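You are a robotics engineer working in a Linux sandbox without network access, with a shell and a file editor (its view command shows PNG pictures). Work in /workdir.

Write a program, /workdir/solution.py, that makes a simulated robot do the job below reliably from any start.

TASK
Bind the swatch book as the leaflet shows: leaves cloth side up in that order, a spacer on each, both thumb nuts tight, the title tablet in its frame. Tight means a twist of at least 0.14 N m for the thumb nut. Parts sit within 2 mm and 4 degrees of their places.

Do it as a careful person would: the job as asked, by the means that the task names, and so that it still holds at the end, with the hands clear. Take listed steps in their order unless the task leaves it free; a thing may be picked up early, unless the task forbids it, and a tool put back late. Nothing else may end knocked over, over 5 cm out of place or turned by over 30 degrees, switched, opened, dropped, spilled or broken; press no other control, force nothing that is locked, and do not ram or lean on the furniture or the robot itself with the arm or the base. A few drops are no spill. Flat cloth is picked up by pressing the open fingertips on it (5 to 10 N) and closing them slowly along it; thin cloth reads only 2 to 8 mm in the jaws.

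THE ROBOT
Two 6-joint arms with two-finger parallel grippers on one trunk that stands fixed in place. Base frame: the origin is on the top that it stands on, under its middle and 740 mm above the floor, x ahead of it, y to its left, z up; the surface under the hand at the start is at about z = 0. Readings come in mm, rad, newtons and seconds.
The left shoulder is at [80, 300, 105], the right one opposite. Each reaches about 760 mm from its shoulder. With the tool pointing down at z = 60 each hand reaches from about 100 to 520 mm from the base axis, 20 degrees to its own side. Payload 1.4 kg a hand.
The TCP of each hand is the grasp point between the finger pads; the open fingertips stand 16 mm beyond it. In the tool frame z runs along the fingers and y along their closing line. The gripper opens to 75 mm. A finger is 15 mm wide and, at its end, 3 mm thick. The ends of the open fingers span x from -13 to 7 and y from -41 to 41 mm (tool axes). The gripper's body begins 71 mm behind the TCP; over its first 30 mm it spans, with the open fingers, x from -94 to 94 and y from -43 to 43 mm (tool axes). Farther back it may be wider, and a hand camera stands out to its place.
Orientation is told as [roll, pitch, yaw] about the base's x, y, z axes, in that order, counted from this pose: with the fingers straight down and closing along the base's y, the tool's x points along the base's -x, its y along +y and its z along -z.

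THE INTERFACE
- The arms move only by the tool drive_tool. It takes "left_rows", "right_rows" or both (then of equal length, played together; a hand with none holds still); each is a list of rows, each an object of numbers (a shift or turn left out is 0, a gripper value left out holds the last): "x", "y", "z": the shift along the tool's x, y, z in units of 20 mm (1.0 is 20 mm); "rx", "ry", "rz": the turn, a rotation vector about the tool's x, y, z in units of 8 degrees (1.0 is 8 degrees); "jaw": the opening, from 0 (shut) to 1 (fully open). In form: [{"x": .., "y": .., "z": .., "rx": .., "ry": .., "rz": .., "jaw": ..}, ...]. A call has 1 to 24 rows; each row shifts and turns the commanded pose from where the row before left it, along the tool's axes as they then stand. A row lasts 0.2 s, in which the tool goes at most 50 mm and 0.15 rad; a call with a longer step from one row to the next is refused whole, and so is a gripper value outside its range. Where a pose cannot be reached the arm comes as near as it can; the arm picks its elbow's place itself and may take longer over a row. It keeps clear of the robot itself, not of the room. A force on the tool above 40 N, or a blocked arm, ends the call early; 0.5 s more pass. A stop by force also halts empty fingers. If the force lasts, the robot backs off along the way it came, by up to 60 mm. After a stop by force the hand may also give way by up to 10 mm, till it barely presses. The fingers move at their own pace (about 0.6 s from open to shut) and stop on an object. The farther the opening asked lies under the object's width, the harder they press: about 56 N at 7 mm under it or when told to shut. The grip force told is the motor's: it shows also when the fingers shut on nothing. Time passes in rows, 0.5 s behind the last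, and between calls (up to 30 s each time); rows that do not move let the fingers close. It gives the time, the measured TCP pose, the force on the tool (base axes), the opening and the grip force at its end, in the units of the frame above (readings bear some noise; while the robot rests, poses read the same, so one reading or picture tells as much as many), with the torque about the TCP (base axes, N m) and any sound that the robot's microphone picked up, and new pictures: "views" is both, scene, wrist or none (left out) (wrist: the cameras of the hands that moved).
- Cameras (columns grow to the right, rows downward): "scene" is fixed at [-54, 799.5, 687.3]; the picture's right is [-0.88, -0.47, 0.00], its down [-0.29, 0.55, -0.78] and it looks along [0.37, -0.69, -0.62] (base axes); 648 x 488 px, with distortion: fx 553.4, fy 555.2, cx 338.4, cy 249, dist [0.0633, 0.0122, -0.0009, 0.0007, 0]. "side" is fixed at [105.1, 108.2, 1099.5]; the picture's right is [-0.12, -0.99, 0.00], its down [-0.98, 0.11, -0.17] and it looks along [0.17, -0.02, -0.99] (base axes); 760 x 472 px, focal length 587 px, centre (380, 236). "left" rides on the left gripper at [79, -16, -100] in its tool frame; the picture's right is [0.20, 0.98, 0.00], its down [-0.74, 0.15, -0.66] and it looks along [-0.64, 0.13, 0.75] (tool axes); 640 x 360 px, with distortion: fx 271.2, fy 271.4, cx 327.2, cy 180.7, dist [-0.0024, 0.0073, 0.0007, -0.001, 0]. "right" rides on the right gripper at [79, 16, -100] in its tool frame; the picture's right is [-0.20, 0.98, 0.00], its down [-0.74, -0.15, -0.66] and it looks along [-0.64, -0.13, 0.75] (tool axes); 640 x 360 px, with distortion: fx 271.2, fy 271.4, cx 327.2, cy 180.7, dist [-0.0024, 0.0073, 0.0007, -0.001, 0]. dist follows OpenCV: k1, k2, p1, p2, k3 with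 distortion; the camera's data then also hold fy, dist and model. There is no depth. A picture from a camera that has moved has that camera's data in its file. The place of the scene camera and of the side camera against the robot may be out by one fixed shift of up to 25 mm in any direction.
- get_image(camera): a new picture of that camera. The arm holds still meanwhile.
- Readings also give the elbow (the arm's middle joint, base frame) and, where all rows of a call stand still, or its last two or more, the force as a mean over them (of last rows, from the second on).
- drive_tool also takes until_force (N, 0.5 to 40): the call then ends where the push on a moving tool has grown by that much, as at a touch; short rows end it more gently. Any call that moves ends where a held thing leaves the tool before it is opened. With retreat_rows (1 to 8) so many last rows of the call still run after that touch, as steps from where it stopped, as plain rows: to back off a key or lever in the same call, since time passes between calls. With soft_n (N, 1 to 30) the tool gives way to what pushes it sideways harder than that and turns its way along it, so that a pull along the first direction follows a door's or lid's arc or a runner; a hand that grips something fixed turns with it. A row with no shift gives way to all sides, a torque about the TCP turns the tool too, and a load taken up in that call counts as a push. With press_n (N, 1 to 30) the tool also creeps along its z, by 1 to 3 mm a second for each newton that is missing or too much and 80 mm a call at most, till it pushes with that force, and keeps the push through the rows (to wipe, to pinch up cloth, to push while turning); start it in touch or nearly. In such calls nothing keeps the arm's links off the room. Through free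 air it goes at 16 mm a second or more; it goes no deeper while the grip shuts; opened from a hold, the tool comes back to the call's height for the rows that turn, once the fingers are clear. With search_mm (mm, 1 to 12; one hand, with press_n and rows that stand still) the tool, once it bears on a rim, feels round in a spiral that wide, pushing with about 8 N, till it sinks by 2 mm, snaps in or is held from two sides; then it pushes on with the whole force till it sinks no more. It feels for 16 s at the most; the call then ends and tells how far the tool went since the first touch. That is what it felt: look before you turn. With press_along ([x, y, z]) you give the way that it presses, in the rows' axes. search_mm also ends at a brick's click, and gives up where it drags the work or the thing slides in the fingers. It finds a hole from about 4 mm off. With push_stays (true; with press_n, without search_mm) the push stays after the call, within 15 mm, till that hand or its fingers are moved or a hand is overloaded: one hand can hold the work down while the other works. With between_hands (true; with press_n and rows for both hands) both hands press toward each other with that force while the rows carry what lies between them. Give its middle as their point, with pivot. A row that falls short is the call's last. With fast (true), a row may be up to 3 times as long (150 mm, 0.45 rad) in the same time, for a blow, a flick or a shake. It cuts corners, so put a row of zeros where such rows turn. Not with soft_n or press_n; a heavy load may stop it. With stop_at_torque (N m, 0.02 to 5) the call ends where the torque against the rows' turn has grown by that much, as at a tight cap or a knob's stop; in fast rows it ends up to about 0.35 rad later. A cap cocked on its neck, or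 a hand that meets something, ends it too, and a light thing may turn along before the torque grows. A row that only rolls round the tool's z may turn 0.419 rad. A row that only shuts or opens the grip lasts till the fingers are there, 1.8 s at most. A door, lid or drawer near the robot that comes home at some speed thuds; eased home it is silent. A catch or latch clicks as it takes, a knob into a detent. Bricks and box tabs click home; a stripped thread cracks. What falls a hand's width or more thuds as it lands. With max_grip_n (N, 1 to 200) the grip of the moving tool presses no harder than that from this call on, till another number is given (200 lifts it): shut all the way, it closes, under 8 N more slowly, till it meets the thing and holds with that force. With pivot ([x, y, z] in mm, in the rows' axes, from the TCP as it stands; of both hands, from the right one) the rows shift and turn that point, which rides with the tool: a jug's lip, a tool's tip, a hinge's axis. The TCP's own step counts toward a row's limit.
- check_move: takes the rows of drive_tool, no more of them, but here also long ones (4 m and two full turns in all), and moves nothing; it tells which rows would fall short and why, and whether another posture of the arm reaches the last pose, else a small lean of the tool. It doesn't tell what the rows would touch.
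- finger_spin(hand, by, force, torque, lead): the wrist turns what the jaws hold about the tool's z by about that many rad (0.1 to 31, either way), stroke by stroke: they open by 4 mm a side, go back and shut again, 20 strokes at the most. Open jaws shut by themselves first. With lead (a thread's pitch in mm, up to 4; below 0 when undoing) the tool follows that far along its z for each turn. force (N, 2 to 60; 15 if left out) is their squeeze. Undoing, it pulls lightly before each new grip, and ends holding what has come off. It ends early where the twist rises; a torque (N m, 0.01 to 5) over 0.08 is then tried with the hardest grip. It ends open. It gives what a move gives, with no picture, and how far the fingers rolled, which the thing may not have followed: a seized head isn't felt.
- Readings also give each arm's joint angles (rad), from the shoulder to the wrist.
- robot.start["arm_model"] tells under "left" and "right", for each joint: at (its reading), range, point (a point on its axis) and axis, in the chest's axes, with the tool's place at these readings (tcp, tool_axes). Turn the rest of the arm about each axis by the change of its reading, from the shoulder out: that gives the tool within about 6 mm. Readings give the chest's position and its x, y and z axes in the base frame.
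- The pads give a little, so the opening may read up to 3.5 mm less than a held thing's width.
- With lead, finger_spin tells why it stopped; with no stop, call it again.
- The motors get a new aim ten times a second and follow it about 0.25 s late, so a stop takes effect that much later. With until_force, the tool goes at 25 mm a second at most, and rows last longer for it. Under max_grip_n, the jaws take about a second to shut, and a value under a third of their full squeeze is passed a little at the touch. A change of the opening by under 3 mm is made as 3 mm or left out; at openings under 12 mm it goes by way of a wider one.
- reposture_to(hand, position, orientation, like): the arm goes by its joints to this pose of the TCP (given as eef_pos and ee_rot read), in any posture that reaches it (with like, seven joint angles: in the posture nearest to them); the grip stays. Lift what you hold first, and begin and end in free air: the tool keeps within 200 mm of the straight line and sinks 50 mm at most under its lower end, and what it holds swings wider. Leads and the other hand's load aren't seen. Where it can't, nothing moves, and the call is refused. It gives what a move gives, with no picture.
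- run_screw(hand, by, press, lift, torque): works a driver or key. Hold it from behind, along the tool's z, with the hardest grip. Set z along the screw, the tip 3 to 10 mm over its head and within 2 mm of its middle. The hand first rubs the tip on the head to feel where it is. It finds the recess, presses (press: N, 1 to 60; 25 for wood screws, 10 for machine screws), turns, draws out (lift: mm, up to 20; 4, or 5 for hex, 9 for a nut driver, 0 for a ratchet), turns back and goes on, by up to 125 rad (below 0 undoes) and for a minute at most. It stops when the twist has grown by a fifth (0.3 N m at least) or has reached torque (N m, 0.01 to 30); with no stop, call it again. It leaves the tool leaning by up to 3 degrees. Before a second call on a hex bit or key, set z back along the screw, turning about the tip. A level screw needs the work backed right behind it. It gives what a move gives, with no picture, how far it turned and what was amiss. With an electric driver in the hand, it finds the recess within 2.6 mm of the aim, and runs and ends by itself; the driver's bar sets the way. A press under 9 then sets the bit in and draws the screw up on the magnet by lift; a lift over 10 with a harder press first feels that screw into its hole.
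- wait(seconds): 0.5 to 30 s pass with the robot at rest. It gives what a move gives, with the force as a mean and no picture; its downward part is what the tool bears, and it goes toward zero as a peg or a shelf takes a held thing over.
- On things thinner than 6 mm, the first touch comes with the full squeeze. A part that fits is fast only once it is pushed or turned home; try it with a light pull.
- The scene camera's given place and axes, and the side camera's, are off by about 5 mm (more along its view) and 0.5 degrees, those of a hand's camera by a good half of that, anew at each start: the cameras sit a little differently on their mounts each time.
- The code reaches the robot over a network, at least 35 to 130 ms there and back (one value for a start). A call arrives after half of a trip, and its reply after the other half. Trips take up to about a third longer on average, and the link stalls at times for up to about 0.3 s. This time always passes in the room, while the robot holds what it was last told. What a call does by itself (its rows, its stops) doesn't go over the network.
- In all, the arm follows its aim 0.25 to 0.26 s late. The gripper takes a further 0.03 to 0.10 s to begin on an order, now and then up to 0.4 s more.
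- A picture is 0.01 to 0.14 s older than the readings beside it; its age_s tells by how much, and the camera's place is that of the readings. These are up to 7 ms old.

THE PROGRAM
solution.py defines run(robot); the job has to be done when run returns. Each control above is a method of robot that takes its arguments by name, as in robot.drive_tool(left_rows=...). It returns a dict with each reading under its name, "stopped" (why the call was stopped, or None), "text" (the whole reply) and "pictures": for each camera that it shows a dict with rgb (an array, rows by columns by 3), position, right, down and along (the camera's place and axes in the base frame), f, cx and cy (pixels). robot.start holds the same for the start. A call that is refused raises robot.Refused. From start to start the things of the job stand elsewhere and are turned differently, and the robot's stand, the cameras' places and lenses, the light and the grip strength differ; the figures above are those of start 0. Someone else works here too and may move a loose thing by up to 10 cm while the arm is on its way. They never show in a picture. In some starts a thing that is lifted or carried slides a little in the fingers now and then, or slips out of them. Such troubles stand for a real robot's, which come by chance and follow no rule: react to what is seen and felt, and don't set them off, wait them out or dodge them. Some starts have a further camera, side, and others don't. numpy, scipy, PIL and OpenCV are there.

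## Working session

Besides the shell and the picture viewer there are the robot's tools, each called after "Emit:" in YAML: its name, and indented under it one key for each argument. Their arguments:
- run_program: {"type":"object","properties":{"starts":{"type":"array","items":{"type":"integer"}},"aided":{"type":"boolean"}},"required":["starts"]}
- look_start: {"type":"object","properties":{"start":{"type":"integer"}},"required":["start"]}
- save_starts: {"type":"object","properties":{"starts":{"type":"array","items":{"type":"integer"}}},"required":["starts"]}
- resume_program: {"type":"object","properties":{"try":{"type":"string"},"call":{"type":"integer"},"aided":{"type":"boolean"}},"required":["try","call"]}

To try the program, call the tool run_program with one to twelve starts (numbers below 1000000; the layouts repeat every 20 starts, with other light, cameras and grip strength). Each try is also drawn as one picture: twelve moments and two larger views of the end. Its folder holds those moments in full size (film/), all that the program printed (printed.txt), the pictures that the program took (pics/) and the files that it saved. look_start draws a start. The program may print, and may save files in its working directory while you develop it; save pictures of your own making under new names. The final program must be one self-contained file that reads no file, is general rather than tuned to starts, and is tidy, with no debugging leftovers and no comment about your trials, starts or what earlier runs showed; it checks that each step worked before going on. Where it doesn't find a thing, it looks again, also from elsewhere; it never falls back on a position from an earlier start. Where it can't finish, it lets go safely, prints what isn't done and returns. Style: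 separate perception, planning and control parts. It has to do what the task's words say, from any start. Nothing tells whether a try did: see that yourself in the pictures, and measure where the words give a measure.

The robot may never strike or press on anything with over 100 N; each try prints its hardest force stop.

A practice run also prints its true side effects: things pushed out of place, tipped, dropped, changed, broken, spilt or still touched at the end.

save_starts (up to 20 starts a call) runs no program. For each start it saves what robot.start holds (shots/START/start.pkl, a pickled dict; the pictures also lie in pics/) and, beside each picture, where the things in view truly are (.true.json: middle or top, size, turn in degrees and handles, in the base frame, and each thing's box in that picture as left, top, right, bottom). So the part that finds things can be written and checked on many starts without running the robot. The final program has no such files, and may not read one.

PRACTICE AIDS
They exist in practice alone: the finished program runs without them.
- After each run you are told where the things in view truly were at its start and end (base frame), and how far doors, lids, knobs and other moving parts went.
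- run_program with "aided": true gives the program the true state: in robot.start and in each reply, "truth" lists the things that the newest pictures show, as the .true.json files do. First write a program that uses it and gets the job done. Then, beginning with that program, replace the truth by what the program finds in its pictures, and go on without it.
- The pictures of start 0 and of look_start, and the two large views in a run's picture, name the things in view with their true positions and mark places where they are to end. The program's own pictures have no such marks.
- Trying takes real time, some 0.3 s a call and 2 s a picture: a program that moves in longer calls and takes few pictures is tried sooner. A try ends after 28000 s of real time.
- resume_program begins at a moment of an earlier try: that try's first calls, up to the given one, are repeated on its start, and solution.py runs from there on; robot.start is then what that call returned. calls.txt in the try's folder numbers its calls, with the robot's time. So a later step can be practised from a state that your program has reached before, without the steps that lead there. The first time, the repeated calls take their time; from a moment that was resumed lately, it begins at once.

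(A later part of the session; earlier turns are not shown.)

Emit:
run_program:
  starts: [23,57,32,31,4,8,13,15,16,19,21,46]
  aided: true

```text
start 23: the program ran to its end; ended at 1525 s after 976 calls; force stops 0; side effects: none; picture: runs/027_start23/film.png
truly, at the start (base frame, mm): red swatch leaf middle [410.0, -265.0, 17.0], turned 0.0 degrees; card spacer middle [255.0, 420.0, 16.0], turned -90.0 degrees; yellow swatch leaf middle [410.0, 255.0, 17.0], turned 0.0 degrees; card spacer middle [255.0, 310.0, 16.0], turned -90.0 degrees; green swatch leaf middle [410.0, -355.0, 17.0], turned 0.0 degrees; card spacer middle [255.0, 200.0, 16.0], turned -90.0 degrees; blue swatch leaf middle [410.0, 435.0, 17.0], turned 0.0 degrees; card spacer middle [255.0, -230.0, 16.0], turned -90.0 degrees; purple swatch leaf middle [410.0, 345.0, 17.0], turned 0.0 degrees; card spacer middle [255.0, -340.0, 16.0], turned -90.0 degrees; front cover middle [412.0, -175.0, 18.0], turned 0.0 degrees; title tablet middle [455.0, 120.0, 17.0], turned -90.0 degrees; thumb nut middle [467.0, 192.0, 13.0], turned -56.0 degrees; thumb nut middle [562.0, -287.0, 7.0], turned -133.0 degrees; binding board middle [370.0, 40.0, 7.0], turned -90.0 degrees; back cover middle [330.0, 38.0, 28.0], turned -90.0 degrees
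truly, at the end (base frame, mm): red swatch leaf middle [328.0, 47.0, 16.0], turned -89.0 degrees; card spacer middle [329.0, 103.0, 29.0], turned 90.0 degrees; yellow swatch leaf middle [328.0, 46.0, 21.0], turned -90.0 degrees; card spacer middle [328.0, 104.0, 18.0], turned 90.0 degrees; green swatch leaf middle [328.0, 46.0, 27.0], turned -90.0 degrees; card spacer middle [328.0, 103.0, 24.0], turned 90.0 degrees; blue swatch leaf middle [329.0, 46.0, 32.0], turned -90.0 degrees; card spacer middle [329.0, 103.0, 34.0], turned 90.0 degrees; purple swatch leaf middle [330.0, 46.0, 38.0], turned -90.0 degrees; card spacer middle [329.0, 103.0, 40.0], turned 90.0 degrees; front cover middle [330.0, 44.0, 44.0], turned -90.0 degrees; title tablet middle [455.0, 120.0, 17.0], turned -90.0 degrees; thumb nut middle [280.0, 51.0, 13.0], turned -119.0 degrees; thumb nut middle [562.0, -287.0, 7.0], turned -133.0 degrees; back cover middle [329.0, 45.0, 31.0], turned -90.0 degrees; binding board middle [370.0, 40.0, 7.0], turned -90.0 degrees
Trying again: the nut is not where it was.
Trying again: the nut is not where it was.
Trying again: the nut is not where it was.
Trying again: the nut is not where it was.
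Trying again: the nut is not where it was.
Not done: the nut could not be fitted. Still to be fitted: tablet, nut, nut.
Traceback (most recent call last):
END 976 t 1525.2 cpu 275

start 57: the program ran to its end; ended at 832 s after 513 calls; force stops 0; side effects: none; picture: runs/027_start57/film.png
truly, at the start (base frame, mm): red swatch leaf middle [410.0, -265.0, 17.0], turned 0.0 degrees; card spacer middle [255.0, 420.0, 16.0], turned -90.0 degrees; yellow swatch leaf middle [410.0, 255.0, 17.0], turned 0.0 degrees; card spacer middle [255.0, 310.0, 16.0], turned -90.0 degrees; green swatch leaf middle [410.0, -355.0, 17.0], turned 0.0 degrees; card spacer middle [255.0, 200.0, 16.0], turned -90.0 degrees; blue swatch leaf middle [410.0, 435.0, 17.0], turned 0.0 degrees; card spacer middle [255.0, -230.0, 16.0], turned -90.0 degrees; purple swatch leaf middle [410.0, 345.0, 17.0], turned 0.0 degrees; card spacer middle [255.0, -340.0, 16.0], turned -90.0 degrees; front cover middle [412.0, -175.0, 18.0], turned 0.0 degrees; title tablet middle [455.0, 120.0, 17.0], turned -90.0 degrees; thumb nut middle [272.0, 125.0, 13.0], turned -130.0 degrees; thumb nut middle [226.0, -124.0, 13.0], turned -109.0 degrees; binding board middle [370.0, 40.0, 7.0], turned -90.0 degrees; back cover middle [330.0, 38.0, 28.0], turned -90.0 degrees
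truly, at the end (base frame, mm): red swatch leaf middle [330.0, 41.0, 13.0], turned -90.0 degrees; card spacer middle [331.0, 98.0, 25.0], turned 90.0 degrees; yellow swatch leaf middle [330.0, 41.0, 18.0], turned -90.0 degrees; card spacer middle [331.0, 98.0, 14.0], turned 90.0 degrees; green swatch leaf middle [331.0, 41.0, 23.0], turned -90.0 degrees; card spacer middle [331.0, 98.0, 19.0], turned 90.0 degrees; blue swatch leaf middle [331.0, 41.0, 29.0], turned -90.0 degrees; card spacer middle [331.0, 98.0, 30.0], turned 90.0 degrees; purple swatch leaf middle [330.0, 41.0, 34.0], turned -90.0 degrees; card spacer middle [330.0, 98.0, 36.0], turned 90.0 degrees; front cover middle [484.0, -53.0, 10.0], turned -74.0 degrees; title tablet middle [455.0, 120.0, 17.0], turned -90.0 degrees; thumb nut middle [272.0, 125.0, 13.0], turned -130.0 degrees; thumb nut middle [226.0, -124.0, 13.0], turned -109.0 degrees; back cover middle [330.0, 39.0, 28.0], turned -90.0 degrees; binding board middle [370.0, 40.0, 7.0], turned -90.0 degrees
Trying again: no grip on the front cover is within reach.
Trying again: no grip on the front cover is within reach.
Trying again: no grip on the front cover is within reach.
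Trying again: no grip on the front cover is within reach.
Trying again: no grip on the front cover is within reach.
Not done: the front cover could not be fitted. Still to be fitted: front cover, tablet, nut, nut.
Traceback (most recent call last):
END 513 t 831.9 cpu 187

start 32: the program ran to its end; ended at 1222 s after 799 calls; force stops 0; side effects: none; picture: runs/027_start32/film.png
truly, at the start (base frame, mm): red swatch leaf middle [410.0, -265.0, 17.0], turned 0.0 degrees; card spacer middle [255.0, 420.0, 16.0], turned -90.0 degrees; yellow swatch leaf middle [410.0, 255.0, 17.0], turned 0.0 degrees; card spacer middle [255.0, 310.0, 16.0], turned -90.0 degrees; green swatch leaf middle [410.0, -355.0, 17.0], turned 0.0 degrees; card spacer middle [255.0, 200.0, 16.0], turned -90.0 degrees; blue swatch leaf middle [410.0, 435.0, 17.0], turned 0.0 degrees; card spacer middle [255.0, -230.0, 16.0], turned -90.0 degrees; purple swatch leaf middle [410.0, 345.0, 17.0], turned 0.0 degrees; card spacer middle [255.0, -340.0, 16.0], turned -90.0 degrees; front cover middle [412.0, -175.0, 18.0], turned 0.0 degrees; title tablet middle [455.0, 120.0, 17.0], turned -90.0 degrees; thumb nut middle [193.0, 126.0, 11.0], turned -93.0 degrees; thumb nut middle [435.0, -17.0, 13.0], turned -152.0 degrees; binding board middle [370.0, 40.0, 7.0], turned -90.0 degrees; back cover middle [330.0, 38.0, 28.0], turned -90.0 degrees
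truly, at the end (base frame, mm): red swatch leaf middle [331.0, 41.0, 13.0], turned -90.0 degrees; card spacer middle [331.0, 98.0, 25.0], turned 90.0 degrees; yellow swatch leaf middle [330.0, 41.0, 18.0], turned -91.0 degrees; card spacer middle [331.0, 98.0, 14.0], turned 90.0 degrees; green swatch leaf middle [331.0, 41.0, 24.0], turned -90.0 degrees; card spacer middle [331.0, 98.0, 19.0], turned 90.0 degrees; blue swatch leaf middle [330.0, 41.0, 29.0], turned -91.0 degrees; card spacer middle [331.0, 98.0, 30.0], turned 89.0 degrees; purple swatch leaf middle [330.0, 41.0, 35.0], turned -91.0 degrees; card spacer middle [331.0, 98.0, 36.0], turned 90.0 degrees; front cover middle [331.0, 39.0, 41.0], turned -90.0 degrees; title tablet middle [331.0, -2.0, 44.0], turned -90.0 degrees; thumb nut middle [331.0, 122.0, 49.0], turned 19.0 degrees; thumb nut middle [331.0, 74.0, 49.0], turned 51.0 degrees; back cover middle [330.0, 39.0, 28.0], turned -90.0 degrees; binding board middle [370.0, 40.0, 7.0], turned -90.0 degrees
solution.py:2016: UserWarning: Gimbal lock detected. Setting third angle to zero since it is not possible to uniquely determine all angles.
  def g(self,*a,**k): return after(f,self,*a,**k)
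END 799 t 1221.7 cpu 195

start 31: the program ran to its end; ended at 1381 s after 864 calls; force stops 0; side effects: none; picture: runs/027_start31/film.png
truly, at the start (base frame, mm): red swatch leaf middle [410.0, -315.0, 17.0], turned 0.0 degrees; card spacer middle [255.0, 370.0, 16.0], turned -90.0 degrees; yellow swatch leaf middle [410.0, 205.0, 17.0], turned 0.0 degrees; card spacer middle [255.0, 260.0, 16.0], turned -90.0 degrees; green swatch leaf middle [410.0, -405.0, 17.0], turned 0.0 degrees; card spacer middle [255.0, 150.0, 16.0], turned -90.0 degrees; blue swatch leaf middle [410.0, 385.0, 17.0], turned 0.0 degrees; card spacer middle [255.0, -280.0, 16.0], turned -90.0 degrees; purple swatch leaf middle [410.0, 295.0, 17.0], turned 0.0 degrees; card spacer middle [255.0, -390.0, 16.0], turned -90.0 degrees; front cover middle [412.0, -225.0, 18.0], turned 0.0 degrees; title tablet middle [455.0, 70.0, 17.0], turned -90.0 degrees; thumb nut middle [361.0, -141.0, 13.0], turned -153.0 degrees; thumb nut middle [433.0, -1.0, 13.0], turned 73.0 degrees; binding board middle [370.0, -10.0, 7.0], turned -90.0 degrees; back cover middle [330.0, -12.0, 28.0], turned -90.0 degrees
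truly, at the end (base frame, mm): red swatch leaf middle [331.0, -10.0, 13.0], turned -90.0 degrees; card spacer middle [331.0, 48.0, 19.0], turned 89.0 degrees; yellow swatch leaf middle [331.0, -9.0, 18.0], turned -90.0 degrees; card spacer middle [330.0, 48.0, 14.0], turned 90.0 degrees; green swatch leaf middle [331.0, -9.0, 24.0], turned -90.0 degrees; card spacer middle [330.0, 48.0, 25.0], turned -90.0 degrees; blue swatch leaf middle [330.0, -9.0, 29.0], turned -90.0 degrees; card spacer middle [330.0, 48.0, 30.0], turned 90.0 degrees; purple swatch leaf middle [330.0, -9.0, 35.0], turned -90.0 degrees; front cover middle [330.0, -11.0, 41.0], turned -90.0 degrees; title tablet middle [330.0, -53.0, 44.0], turned -90.0 degrees; thumb nut middle [331.0, 24.0, 49.0], turned 31.0 degrees; thumb nut middle [331.0, 72.0, 49.0], turned -84.0 degrees; back cover middle [330.0, -11.0, 28.0], turned -90.0 degrees; binding board middle [370.0, -10.0, 7.0], turned -90.0 degrees
Trying again: the green leaf slipped out of the fingers.
END 864 t 1380.5 cpu 245

start 4: the program ran to its end; ended at 1233 s after 772 calls; force stops 0; side effects: none; picture: runs/027_start4/film.png
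truly, at the start (base frame, mm): red swatch leaf middle [410.0, -265.0, 17.0], turned 0.0 degrees; card spacer middle [255.0, 420.0, 16.0], turned -90.0 degrees; yellow swatch leaf middle [410.0, 255.0, 17.0], turned 0.0 degrees; card spacer middle [255.0, 310.0, 16.0], turned -90.0 degrees; green swatch leaf middle [410.0, -355.0, 17.0], turned 0.0 degrees; card spacer middle [255.0, 200.0, 16.0], turned -90.0 degrees; blue swatch leaf middle [410.0, 435.0, 17.0], turned 0.0 degrees; card spacer middle [255.0, -230.0, 16.0], turned -90.0 degrees; purple swatch leaf middle [410.0, 345.0, 17.0], turned 0.0 degrees; card spacer middle [255.0, -340.0, 16.0], turned -90.0 degrees; front cover middle [412.0, -175.0, 18.0], turned 0.0 degrees; title tablet middle [455.0, 120.0, 17.0], turned -90.0 degrees; thumb nut middle [381.0, -97.0, 13.0], turned -107.0 degrees; thumb nut middle [258.0, 68.0, 13.0], turned -144.0 degrees; binding board middle [370.0, 40.0, 7.0], turned -90.0 degrees; back cover middle [330.0, 38.0, 28.0], turned -90.0 degrees
truly, at the end (base frame, mm): red swatch leaf middle [330.0, 41.0, 13.0], turned -90.0 degrees; card spacer middle [331.0, 98.0, 25.0], turned 89.0 degrees; yellow swatch leaf middle [330.0, 41.0, 18.0], turned -91.0 degrees; green swatch leaf middle [330.0, 41.0, 24.0], turned -90.0 degrees; card spacer middle [331.0, 98.0, 19.0], turned 89.0 degrees; blue swatch leaf middle [331.0, 41.0, 29.0], turned -90.0 degrees; card spacer middle [331.0, 97.0, 30.0], turned 90.0 degrees; purple swatch leaf middle [330.0, 40.0, 35.0], turned -91.0 degrees; card spacer middle [331.0, 98.0, 36.0], turned 89.0 degrees; front cover middle [329.0, 39.0, 41.0], turned -91.0 degrees; title tablet middle [329.0, -3.0, 44.0], turned -91.0 degrees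; thumb nut middle [330.0, 74.0, 49.0], turned 97.0 degrees; thumb nut middle [331.0, 122.0, 49.0], turned 162.0 degrees; back cover middle [330.0, 39.0, 28.0], turned -90.0 degrees; binding board middle [370.0, 40.0, 7.0], turned -90.0 degrees
END 772 t 1232.6 cpu 213

start 8: the program ran to its end; ended at 1200 s after 786 calls; force stops 0; side effects: none; picture: runs/027_start8/film.png
truly, at the start (base frame, mm): red swatch leaf middle [410.0, -215.0, 17.0], turned 0.0 degrees; card spacer middle [255.0, 470.0, 16.0], turned -90.0 degrees; yellow swatch leaf middle [410.0, 305.0, 17.0], turned 0.0 degrees; card spacer middle [255.0, 360.0, 16.0], turned -90.0 degrees; green swatch leaf middle [410.0, -305.0, 17.0], turned 0.0 degrees; card spacer middle [255.0, 250.0, 16.0], turned -90.0 degrees; blue swatch leaf middle [410.0, 485.0, 17.0], turned 0.0 degrees; card spacer middle [255.0, -180.0, 16.0], turned -90.0 degrees; purple swatch leaf middle [410.0, 395.0, 17.0], turned 0.0 degrees; card spacer middle [255.0, -290.0, 16.0], turned -90.0 degrees; front cover middle [412.0, -125.0, 18.0], turned 0.0 degrees; title tablet middle [455.0, 170.0, 17.0], turned -90.0 degrees; thumb nut middle [250.0, 169.0, 13.0], turned -151.0 degrees; thumb nut middle [225.0, 81.0, 13.0], turned 2.0 degrees; binding board middle [370.0, 90.0, 7.0], turned -90.0 degrees; back cover middle [330.0, 88.0, 28.0], turned -90.0 degrees
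truly, at the end (base frame, mm): red swatch leaf middle [330.0, 91.0, 13.0], turned -90.0 degrees; card spacer middle [330.0, 148.0, 25.0], turned 90.0 degrees; yellow swatch leaf middle [330.0, 91.0, 18.0], turned -90.0 degrees; card spacer middle [331.0, 148.0, 19.0], turned 90.0 degrees; green swatch leaf middle [331.0, 91.0, 24.0], turned -90.0 degrees; card spacer middle [331.0, 148.0, 14.0], turned 89.0 degrees; blue swatch leaf middle [330.0, 91.0, 29.0], turned -91.0 degrees; card spacer middle [330.0, 148.0, 30.0], turned -90.0 degrees; purple swatch leaf middle [330.0, 90.0, 35.0], turned -91.0 degrees; card spacer middle [330.0, 147.0, 36.0], turned 90.0 degrees; front cover middle [330.0, 88.0, 41.0], turned -90.0 degrees; title tablet middle [329.0, 47.0, 44.0], turned -90.0 degrees; thumb nut middle [331.0, 172.0, 49.0], turned 151.0 degrees; thumb nut middle [330.0, 124.0, 49.0], turned -48.0 degrees; back cover middle [330.0, 89.0, 28.0], turned -90.0 degrees; binding board middle [370.0, 90.0, 7.0], turned -90.0 degrees
END 786 t 1200.4 cpu 214

start 13: the program ran to its end; ended at 1244 s after 806 calls; force stops 0; side effects: none; picture: runs/027_start13/film.png
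truly, at the start (base frame, mm): red swatch leaf middle [410.0, -265.0, 17.0], turned 0.0 degrees; card spacer middle [255.0, 420.0, 16.0], turned -90.0 degrees; yellow swatch leaf middle [410.0, 255.0, 17.0], turned 0.0 degrees; card spacer middle [255.0, 310.0, 16.0], turned -90.0 degrees; green swatch leaf middle [410.0, -355.0, 17.0], turned 0.0 degrees; card spacer middle [255.0, 200.0, 16.0], turned -90.0 degrees; blue swatch leaf middle [410.0, 435.0, 17.0], turned 0.0 degrees; card spacer middle [255.0, -230.0, 16.0], turned -90.0 degrees; purple swatch leaf middle [410.0, 345.0, 17.0], turned 0.0 degrees; card spacer middle [255.0, -340.0, 16.0], turned -90.0 degrees; front cover middle [412.0, -175.0, 18.0], turned 0.0 degrees; title tablet middle [455.0, 120.0, 17.0], turned -90.0 degrees; thumb nut middle [325.0, -86.0, 13.0], turned 170.0 degrees; thumb nut middle [398.0, 198.0, 13.0], turned -171.0 degrees; binding board middle [370.0, 40.0, 7.0], turned -90.0 degrees; back cover middle [330.0, 38.0, 28.0], turned -90.0 degrees
truly, at the end (base frame, mm): red swatch leaf middle [330.0, 41.0, 13.0], turned -90.0 degrees; card spacer middle [331.0, 97.0, 25.0], turned 89.0 degrees; yellow swatch leaf middle [330.0, 40.0, 18.0], turned -90.0 degrees; card spacer middle [331.0, 97.0, 14.0], turned 90.0 degrees; green swatch leaf middle [330.0, 40.0, 24.0], turned -91.0 degrees; card spacer middle [331.0, 98.0, 19.0], turned 90.0 degrees; blue swatch leaf middle [330.0, 40.0, 29.0], turned -90.0 degrees; card spacer middle [331.0, 97.0, 30.0], turned 90.0 degrees; purple swatch leaf middle [330.0, 40.0, 35.0], turned -90.0 degrees; card spacer middle [331.0, 98.0, 36.0], turned 90.0 degrees; front cover middle [331.0, 39.0, 41.0], turned -90.0 degrees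; title tablet middle [330.0, -4.0, 44.0], turned -90.0 degrees; thumb nut middle [330.0, 74.0, 49.0], turned -15.0 degrees; thumb nut middle [331.0, 122.0, 49.0], turned 129.0 degrees; back cover middle [330.0, 39.0, 28.0], turned -90.0 degrees; binding board middle [370.0, 40.0, 7.0], turned -90.0 degrees
END 806 t 1243.8 cpu 203

start 15: the program ran to its end; ended at 1315 s after 828 calls; force stops 0; side effects: none; picture: runs/027_start15/film.png
truly, at the start (base frame, mm): red swatch leaf middle [410.0, -215.0, 17.0], turned 0.0 degrees; card spacer middle [255.0, 470.0, 16.0], turned -90.0 degrees; yellow swatch leaf middle [410.0, 305.0, 17.0], turned 0.0 degrees; card spacer middle [255.0, 360.0, 16.0], turned -90.0 degrees; green swatch leaf middle [410.0, -305.0, 17.0], turned 0.0 degrees; card spacer middle [255.0, 250.0, 16.0], turned -90.0 degrees; blue swatch leaf middle [410.0, 485.0, 17.0], turned 0.0 degrees; card spacer middle [255.0, -180.0, 16.0], turned -90.0 degrees; purple swatch leaf middle [410.0, 395.0, 17.0], turned 0.0 degrees; card spacer middle [255.0, -290.0, 16.0], turned -90.0 degrees; front cover middle [412.0, -125.0, 18.0], turned 0.0 degrees; title tablet middle [455.0, 170.0, 17.0], turned -90.0 degrees; thumb nut middle [385.0, 17.0, 13.0], turned -175.0 degrees; thumb nut middle [395.0, 171.0, 13.0], turned 119.0 degrees; binding board middle [370.0, 90.0, 7.0], turned -90.0 degrees; back cover middle [330.0, 88.0, 28.0], turned -90.0 degrees
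truly, at the end (base frame, mm): red swatch leaf middle [330.0, 91.0, 13.0], turned -90.0 degrees; card spacer middle [331.0, 147.0, 25.0], turned 90.0 degrees; yellow swatch leaf middle [330.0, 90.0, 18.0], turned -91.0 degrees; card spacer middle [331.0, 147.0, 19.0], turned 90.0 degrees; green swatch leaf middle [331.0, 91.0, 24.0], turned -90.0 degrees; card spacer middle [331.0, 148.0, 14.0], turned 90.0 degrees; blue swatch leaf middle [330.0, 91.0, 29.0], turned -90.0 degrees; card spacer middle [331.0, 148.0, 30.0], turned -90.0 degrees; purple swatch leaf middle [330.0, 90.0, 35.0], turned -90.0 degrees; card spacer middle [331.0, 147.0, 36.0], turned 90.0 degrees; front cover middle [330.0, 89.0, 41.0], turned -90.0 degrees; title tablet middle [330.0, 46.0, 44.0], turned -90.0 degrees; thumb nut middle [331.0, 172.0, 49.0], turned 104.0 degrees; thumb nut middle [330.0, 124.0, 49.0], turned 51.0 degrees; back cover middle [330.0, 89.0, 28.0], turned -90.0 degrees; binding board middle [370.0, 90.0, 7.0], turned -90.0 degrees
Trying again: the yellow leaf slipped out of the fingers.
Trying again: the purple leaf slipped out of the fingers.
Trying again: the tablet is not where it was.
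END 828 t 1314.7 cpu 242

start 16: the program ran to its end; ended at 1295 s after 808 calls; force stops 0; side effects: none; picture: runs/027_start16/film.png
truly, at the start (base frame, mm): red swatch leaf middle [410.0, -265.0, 17.0], turned 0.0 degrees; card spacer middle [255.0, 420.0, 16.0], turned -90.0 degrees; yellow swatch leaf middle [410.0, 255.0, 17.0], turned 0.0 degrees; card spacer middle [255.0, 310.0, 16.0], turned -90.0 degrees; green swatch leaf middle [410.0, -355.0, 17.0], turned 0.0 degrees; card spacer middle [255.0, 200.0, 16.0], turned -90.0 degrees; blue swatch leaf middle [410.0, 435.0, 17.0], turned 0.0 degrees; card spacer middle [255.0, -230.0, 16.0], turned -90.0 degrees; purple swatch leaf middle [410.0, 345.0, 17.0], turned 0.0 degrees; card spacer middle [255.0, -340.0, 16.0], turned -90.0 degrees; front cover middle [412.0, -175.0, 18.0], turned 0.0 degrees; title tablet middle [455.0, 120.0, 17.0], turned -90.0 degrees; thumb nut middle [499.0, -69.0, 13.0], turned -24.0 degrees; thumb nut middle [392.0, 25.0, 13.0], turned -28.0 degrees; binding board middle [370.0, 40.0, 7.0], turned -90.0 degrees; back cover middle [330.0, 38.0, 28.0], turned -90.0 degrees
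truly, at the end (base frame, mm): red swatch leaf middle [331.0, 40.0, 13.0], turned -90.0 degrees; card spacer middle [331.0, 97.0, 25.0], turned 90.0 degrees; yellow swatch leaf middle [330.0, 41.0, 18.0], turned -91.0 degrees; card spacer middle [331.0, 98.0, 14.0], turned 89.0 degrees; green swatch leaf middle [330.0, 41.0, 24.0], turned -90.0 degrees; card spacer middle [331.0, 98.0, 19.0], turned 89.0 degrees; blue swatch leaf middle [330.0, 41.0, 29.0], turned -91.0 degrees; card spacer middle [331.0, 98.0, 30.0], turned 90.0 degrees; purple swatch leaf middle [330.0, 40.0, 35.0], turned -91.0 degrees; card spacer middle [331.0, 98.0, 36.0], turned 90.0 degrees; front cover middle [330.0, 39.0, 41.0], turned -90.0 degrees; title tablet middle [330.0, -3.0, 44.0], turned -90.0 degrees; thumb nut middle [330.0, 74.0, 49.0], turned -176.0 degrees; thumb nut middle [331.0, 122.0, 49.0], turned -88.0 degrees; back cover middle [330.0, 39.0, 28.0], turned -90.0 degrees; binding board middle [370.0, 40.0, 7.0], turned -90.0 degrees
END 808 t 1294.5 cpu 209

start 19: the program ran to its end; ended at 1230 s after 804 calls; force stops 0; side effects: none; picture: runs/027_start19/film.png
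truly, at the start (base frame, mm): red swatch leaf middle [410.0, -315.0, 17.0], turned 0.0 degrees; card spacer middle [255.0, 370.0, 16.0], turned -90.0 degrees; yellow swatch leaf middle [410.0, 205.0, 17.0], turned 0.0 degrees; card spacer middle [255.0, 260.0, 16.0], turned -90.0 degrees; green swatch leaf middle [410.0, -405.0, 17.0], turned 0.0 degrees; card spacer middle [255.0, 150.0, 16.0], turned -90.0 degrees; blue swatch leaf middle [410.0, 385.0, 17.0], turned 0.0 degrees; card spacer middle [255.0, -280.0, 16.0], turned -90.0 degrees; purple swatch leaf middle [410.0, 295.0, 17.0], turned 0.0 degrees; card spacer middle [255.0, -390.0, 16.0], turned -90.0 degrees; front cover middle [412.0, -225.0, 18.0], turned 0.0 degrees; title tablet middle [455.0, 70.0, 17.0], turned -90.0 degrees; thumb nut middle [483.0, -85.0, 13.0], turned 91.0 degrees; thumb nut middle [388.0, 2.0, 13.0], turned -51.0 degrees; binding board middle [370.0, -10.0, 7.0], turned -90.0 degrees; back cover middle [330.0, -12.0, 28.0], turned -90.0 degrees
truly, at the end (base frame, mm): red swatch leaf middle [330.0, -9.0, 13.0], turned -90.0 degrees; card spacer middle [331.0, 48.0, 19.0], turned 89.0 degrees; yellow swatch leaf middle [330.0, -9.0, 18.0], turned -91.0 degrees; card spacer middle [331.0, 48.0, 14.0], turned 90.0 degrees; green swatch leaf middle [331.0, -9.0, 24.0], turned -90.0 degrees; card spacer middle [331.0, 48.0, 25.0], turned -90.0 degrees; blue swatch leaf middle [330.0, -9.0, 29.0], turned -91.0 degrees; card spacer middle [331.0, 48.0, 30.0], turned 90.0 degrees; purple swatch leaf middle [331.0, -9.0, 35.0], turned -90.0 degrees; card spacer middle [331.0, 48.0, 36.0], turned 90.0 degrees; front cover middle [331.0, -11.0, 41.0], turned -90.0 degrees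; title tablet middle [330.0, -53.0, 44.0], turned -90.0 degrees; thumb nut middle [331.0, 23.0, 49.0], turned -63.0 degrees; thumb nut middle [331.0, 71.0, 49.0], turned -148.0 degrees; back cover middle [330.0, -12.0, 28.0], turned -90.0 degrees; binding board middle [370.0, -10.0, 7.0], turned -90.0 degrees
Trying again: the nut has slid in the fingers.
END 804 t 1230.4 cpu 218

start 21: the program ran to its end; ended at 1490 s after 924 calls; force stops 0; side effects: none; picture: runs/027_start21/film.png
truly, at the start (base frame, mm): red swatch leaf middle [410.0, -315.0, 17.0], turned 0.0 degrees; card spacer middle [255.0, 370.0, 16.0], turned -90.0 degrees; yellow swatch leaf middle [410.0, 205.0, 17.0], turned 0.0 degrees; card spacer middle [255.0, 260.0, 16.0], turned -90.0 degrees; green swatch leaf middle [410.0, -405.0, 17.0], turned 0.0 degrees; card spacer middle [255.0, 150.0, 16.0], turned -90.0 degrees; blue swatch leaf middle [410.0, 385.0, 17.0], turned 0.0 degrees; card spacer middle [255.0, -280.0, 16.0], turned -90.0 degrees; purple swatch leaf middle [410.0, 295.0, 17.0], turned 0.0 degrees; card spacer middle [255.0, -390.0, 16.0], turned -90.0 degrees; front cover middle [412.0, -225.0, 18.0], turned 0.0 degrees; title tablet middle [455.0, 70.0, 17.0], turned -90.0 degrees; thumb nut middle [405.0, 113.0, 13.0], turned 116.0 degrees; thumb nut middle [220.0, -100.0, 13.0], turned -71.0 degrees; binding board middle [370.0, -10.0, 7.0], turned -90.0 degrees; back cover middle [330.0, -12.0, 28.0], turned -90.0 degrees
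truly, at the end (base frame, mm): red swatch leaf middle [330.0, -9.0, 13.0], turned -90.0 degrees; card spacer middle [330.0, 48.0, 19.0], turned 89.0 degrees; yellow swatch leaf middle [330.0, -9.0, 18.0], turned -91.0 degrees; card spacer middle [330.0, 48.0, 14.0], turned 90.0 degrees; green swatch leaf middle [330.0, -9.0, 24.0], turned -91.0 degrees; card spacer middle [330.0, 48.0, 25.0], turned -91.0 degrees; blue swatch leaf middle [330.0, -9.0, 29.0], turned -90.0 degrees; card spacer middle [330.0, 48.0, 30.0], turned 90.0 degrees; purple swatch leaf middle [329.0, -9.0, 35.0], turned -91.0 degrees; card spacer middle [330.0, 48.0, 36.0], turned 89.0 degrees; front cover middle [330.0, -11.0, 41.0], turned -90.0 degrees; title tablet middle [329.0, -53.0, 44.0], turned -90.0 degrees; thumb nut middle [330.0, 72.0, 49.0], turned 47.0 degrees; thumb nut middle [330.0, 24.0, 49.0], turned -69.0 degrees; back cover middle [330.0, -11.0, 28.0], turned -90.0 degrees; binding board middle [370.0, -8.0, 7.0], turned -90.0 degrees
Trying again: the nut has not taken its thread.
Trying again: the nut did not go on.
END 924 t 1490.0 cpu 268

start 46: the program ran to its end; ended at 1240 s after 780 calls; force stops 0; side effects: none; picture: runs/027_start46/film.png
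truly, at the start (base frame, mm): red swatch leaf middle [410.0, -265.0, 17.0], turned 0.0 degrees; card spacer middle [255.0, 420.0, 16.0], turned -90.0 degrees; yellow swatch leaf middle [410.0, 255.0, 17.0], turned 0.0 degrees; card spacer middle [255.0, 310.0, 16.0], turned -90.0 degrees; green swatch leaf middle [410.0, -355.0, 17.0], turned 0.0 degrees; card spacer middle [255.0, 200.0, 16.0], turned -90.0 degrees; blue swatch leaf middle [410.0, 435.0, 17.0], turned 0.0 degrees; card spacer middle [255.0, -230.0, 16.0], turned -90.0 degrees; purple swatch leaf middle [410.0, 345.0, 17.0], turned 0.0 degrees; card spacer middle [255.0, -340.0, 16.0], turned -90.0 degrees; front cover middle [412.0, -175.0, 18.0], turned 0.0 degrees; title tablet middle [455.0, 120.0, 17.0], turned -90.0 degrees; thumb nut middle [239.0, 44.0, 13.0], turned -89.0 degrees; thumb nut middle [442.0, 58.0, 13.0], turned -163.0 degrees; binding board middle [370.0, 40.0, 7.0], turned -90.0 degrees; back cover middle [330.0, 38.0, 28.0], turned -90.0 degrees
truly, at the end (base frame, mm): red swatch leaf middle [330.0, 41.0, 13.0], turned -90.0 degrees; card spacer middle [330.0, 98.0, 25.0], turned 89.0 degrees; yellow swatch leaf middle [330.0, 41.0, 18.0], turned -90.0 degrees; card spacer middle [330.0, 98.0, 14.0], turned 90.0 degrees; green swatch leaf middle [330.0, 41.0, 24.0], turned -91.0 degrees; card spacer middle [331.0, 98.0, 19.0], turned 90.0 degrees; blue swatch leaf middle [330.0, 41.0, 29.0], turned -91.0 degrees; card spacer middle [330.0, 98.0, 30.0], turned 89.0 degrees; purple swatch leaf middle [330.0, 41.0, 35.0], turned -90.0 degrees; card spacer middle [330.0, 97.0, 36.0], turned 89.0 degrees; front cover middle [330.0, 38.0, 41.0], turned -90.0 degrees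; title tablet middle [330.0, -4.0, 44.0], turned -90.0 degrees; thumb nut middle [331.0, 122.0, 49.0], turned -155.0 degrees; thumb nut middle [330.0, 74.0, 49.0], turned 95.0 degrees; back cover middle [330.0, 39.0, 28.0], turned -90.0 degrees; binding board middle [370.0, 40.0, 7.0], turned -90.0 degrees
END 780 t 1239.7 cpu 242
```

```bash
cd /workdir; for d in runs/027_start*; do echo "=== $d"; grep -E "^(Trying|Not done|END|Traceback)|SEATED|STOPPED|SOUND" $d/log.txt | cut -c1-170; done
```

```text
=== runs/027_start13
      SEATED 805 True [-0.47 -1.14  0.6  -0.34 -1.87 -0.7 ] [([331.0, 39.0, 41.0], -90.0, 0), ([330.0, -4.0, 44.0], -90.0, 0)]
END 806 t 1243.8 cpu 203
=== runs/027_start15
   STOPPED 155 drive_tool stopped in row 9 (left hand): the held thing left the tool; the commanded pose is now the measured one
Trying again: the yellow leaf slipped out of the fingers.
   STOPPED 419 drive_tool stopped in row 3 (left hand): the held thing left the tool; the commanded pose is now the measured one
Trying again: the purple leaf slipped out of the fingers.
Trying again: the tablet is not where it was.
      SEATED 827 True [ 0.1  -0.14 -0.22 -0.61 -1.02 -0.24] [([330.0, 89.0, 41.0], -90.0, 0), ([330.0, 46.0, 44.0], -90.0, 0)]
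END 828 t 1314.7 cpu 242
=== runs/027_start16
      SEATED 807 True [-0.03 -0.65  0.15 -0.27  0.16 -0.59] [([330.0, 39.0, 41.0], -90.0, 0), ([330.0, -3.0, 44.0], -90.0, 0)]
END 808 t 1294.5 cpu 209
=== runs/027_start19
Trying again: the nut has slid in the fingers.
      SEATED 803 True [-0.36 -0.93  0.3  -0.67 -0.64 -0.28] [([331.0, -11.0, 41.0], -90.0, 0), ([330.0, -53.0, 44.0], -90.0, 0)]
END 804 t 1230.4 cpu 218
=== runs/027_start21
Trying again: the nut has not taken its thread.
Trying again: the nut did not go on.
      SEATED 923 True [-0.33  0.24 -0.16  0.2  -0.71  0.1 ] [([330.0, -11.0, 41.0], -90.0, 0), ([329.0, -53.0, 44.0], -90.0, 0)]
END 924 t 1490.0 cpu 268
=== runs/027_start23
Trying again: the nut did not go on.
Trying again: the nut did not go on.
Trying again: the nut did not go on.
   STOPPED 871 drive_tool stopped in row 9 (left hand): the held thing left the tool; the commanded pose is now the measured one
Trying again: the nut slipped out of the fingers.
Trying again: the nut is not where it was.
Trying again: the nut is not where it was.
Trying again: the nut is not where it was.
Trying again: the nut is not where it was.
Trying again: the nut is not where it was.
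Trying again: the nut is not where it was.
Not done: the nut could not be fitted. Still to be fitted: tablet, nut, nut.
Traceback (most recent call last):
END 976 t 1525.2 cpu 275
=== runs/027_start31
   STOPPED 219 drive_tool stopped in row 3 (right hand): the held thing left the tool; the commanded pose is now the measured one
Trying again: the green leaf slipped out of the fingers.
      SEATED 863 True [ 0.16 -0.85  0.63 -0.53 -1.69 -0.15] [([330.0, -11.0, 41.0], -90.0, 0), ([330.0, -53.0, 44.0], -90.0, 0)]
END 864 t 1380.5 cpu 245
=== runs/027_start32
      SEATED 798 True [-0.05 -0.51 -0.52 -0.33 -0.2  -0.78] [([331.0, 39.0, 41.0], -90.0, 0), ([331.0, -2.0, 44.0], -90.0, 0)]
END 799 t 1221.7 cpu 195
=== runs/027_start4
      SEATED 771 True [-1.02 -0.83  1.22 -0.17  0.29 -0.49] [([329.0, 39.0, 41.0], -91.0, 0), ([329.0, -3.0, 44.0], -91.0, 0)]
END 772 t 1232.6 cpu 213
=== runs/027_start46
      SEATED 779 True [-0.48 -0.22  0.39 -0.12 -0.95 -0.09] [([330.0, 38.0, 41.0], -90.0, 0), ([330.0, -4.0, 44.0], -90.0, 0)]
END 780 t 1239.7 cpu 242
=== runs/027_start57
Trying again: the front cover is not where it was.
Trying again: no grip on the front cover is within reach.
Trying again: no grip on the front cover is within reach.
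Trying again: no grip on the front cover is within reach.
Trying again: no grip on the front cover is within reach.
Trying again: no grip on the front cover is within reach.
Trying again: no grip on the front cover is within reach.
Trying again: no grip on the front cover is within reach.
Trying again: no grip on the front cover is within reach.
Not done: the front cover could not be fitted. Still to be fitted: front cover, tablet, nut, nut.
Traceback (most recent call last):
END 513 t 831.9 cpu 187
=== runs/027_start8
      SEATED 785 True [-0.08  0.34  0.04 -0.57 -1.26 -0.27] [([330.0, 88.0, 41.0], -90.0, 0), ([329.0, 47.0, 44.0], -90.0, 0)]
END 786 t 1200.4 cpu 214
```

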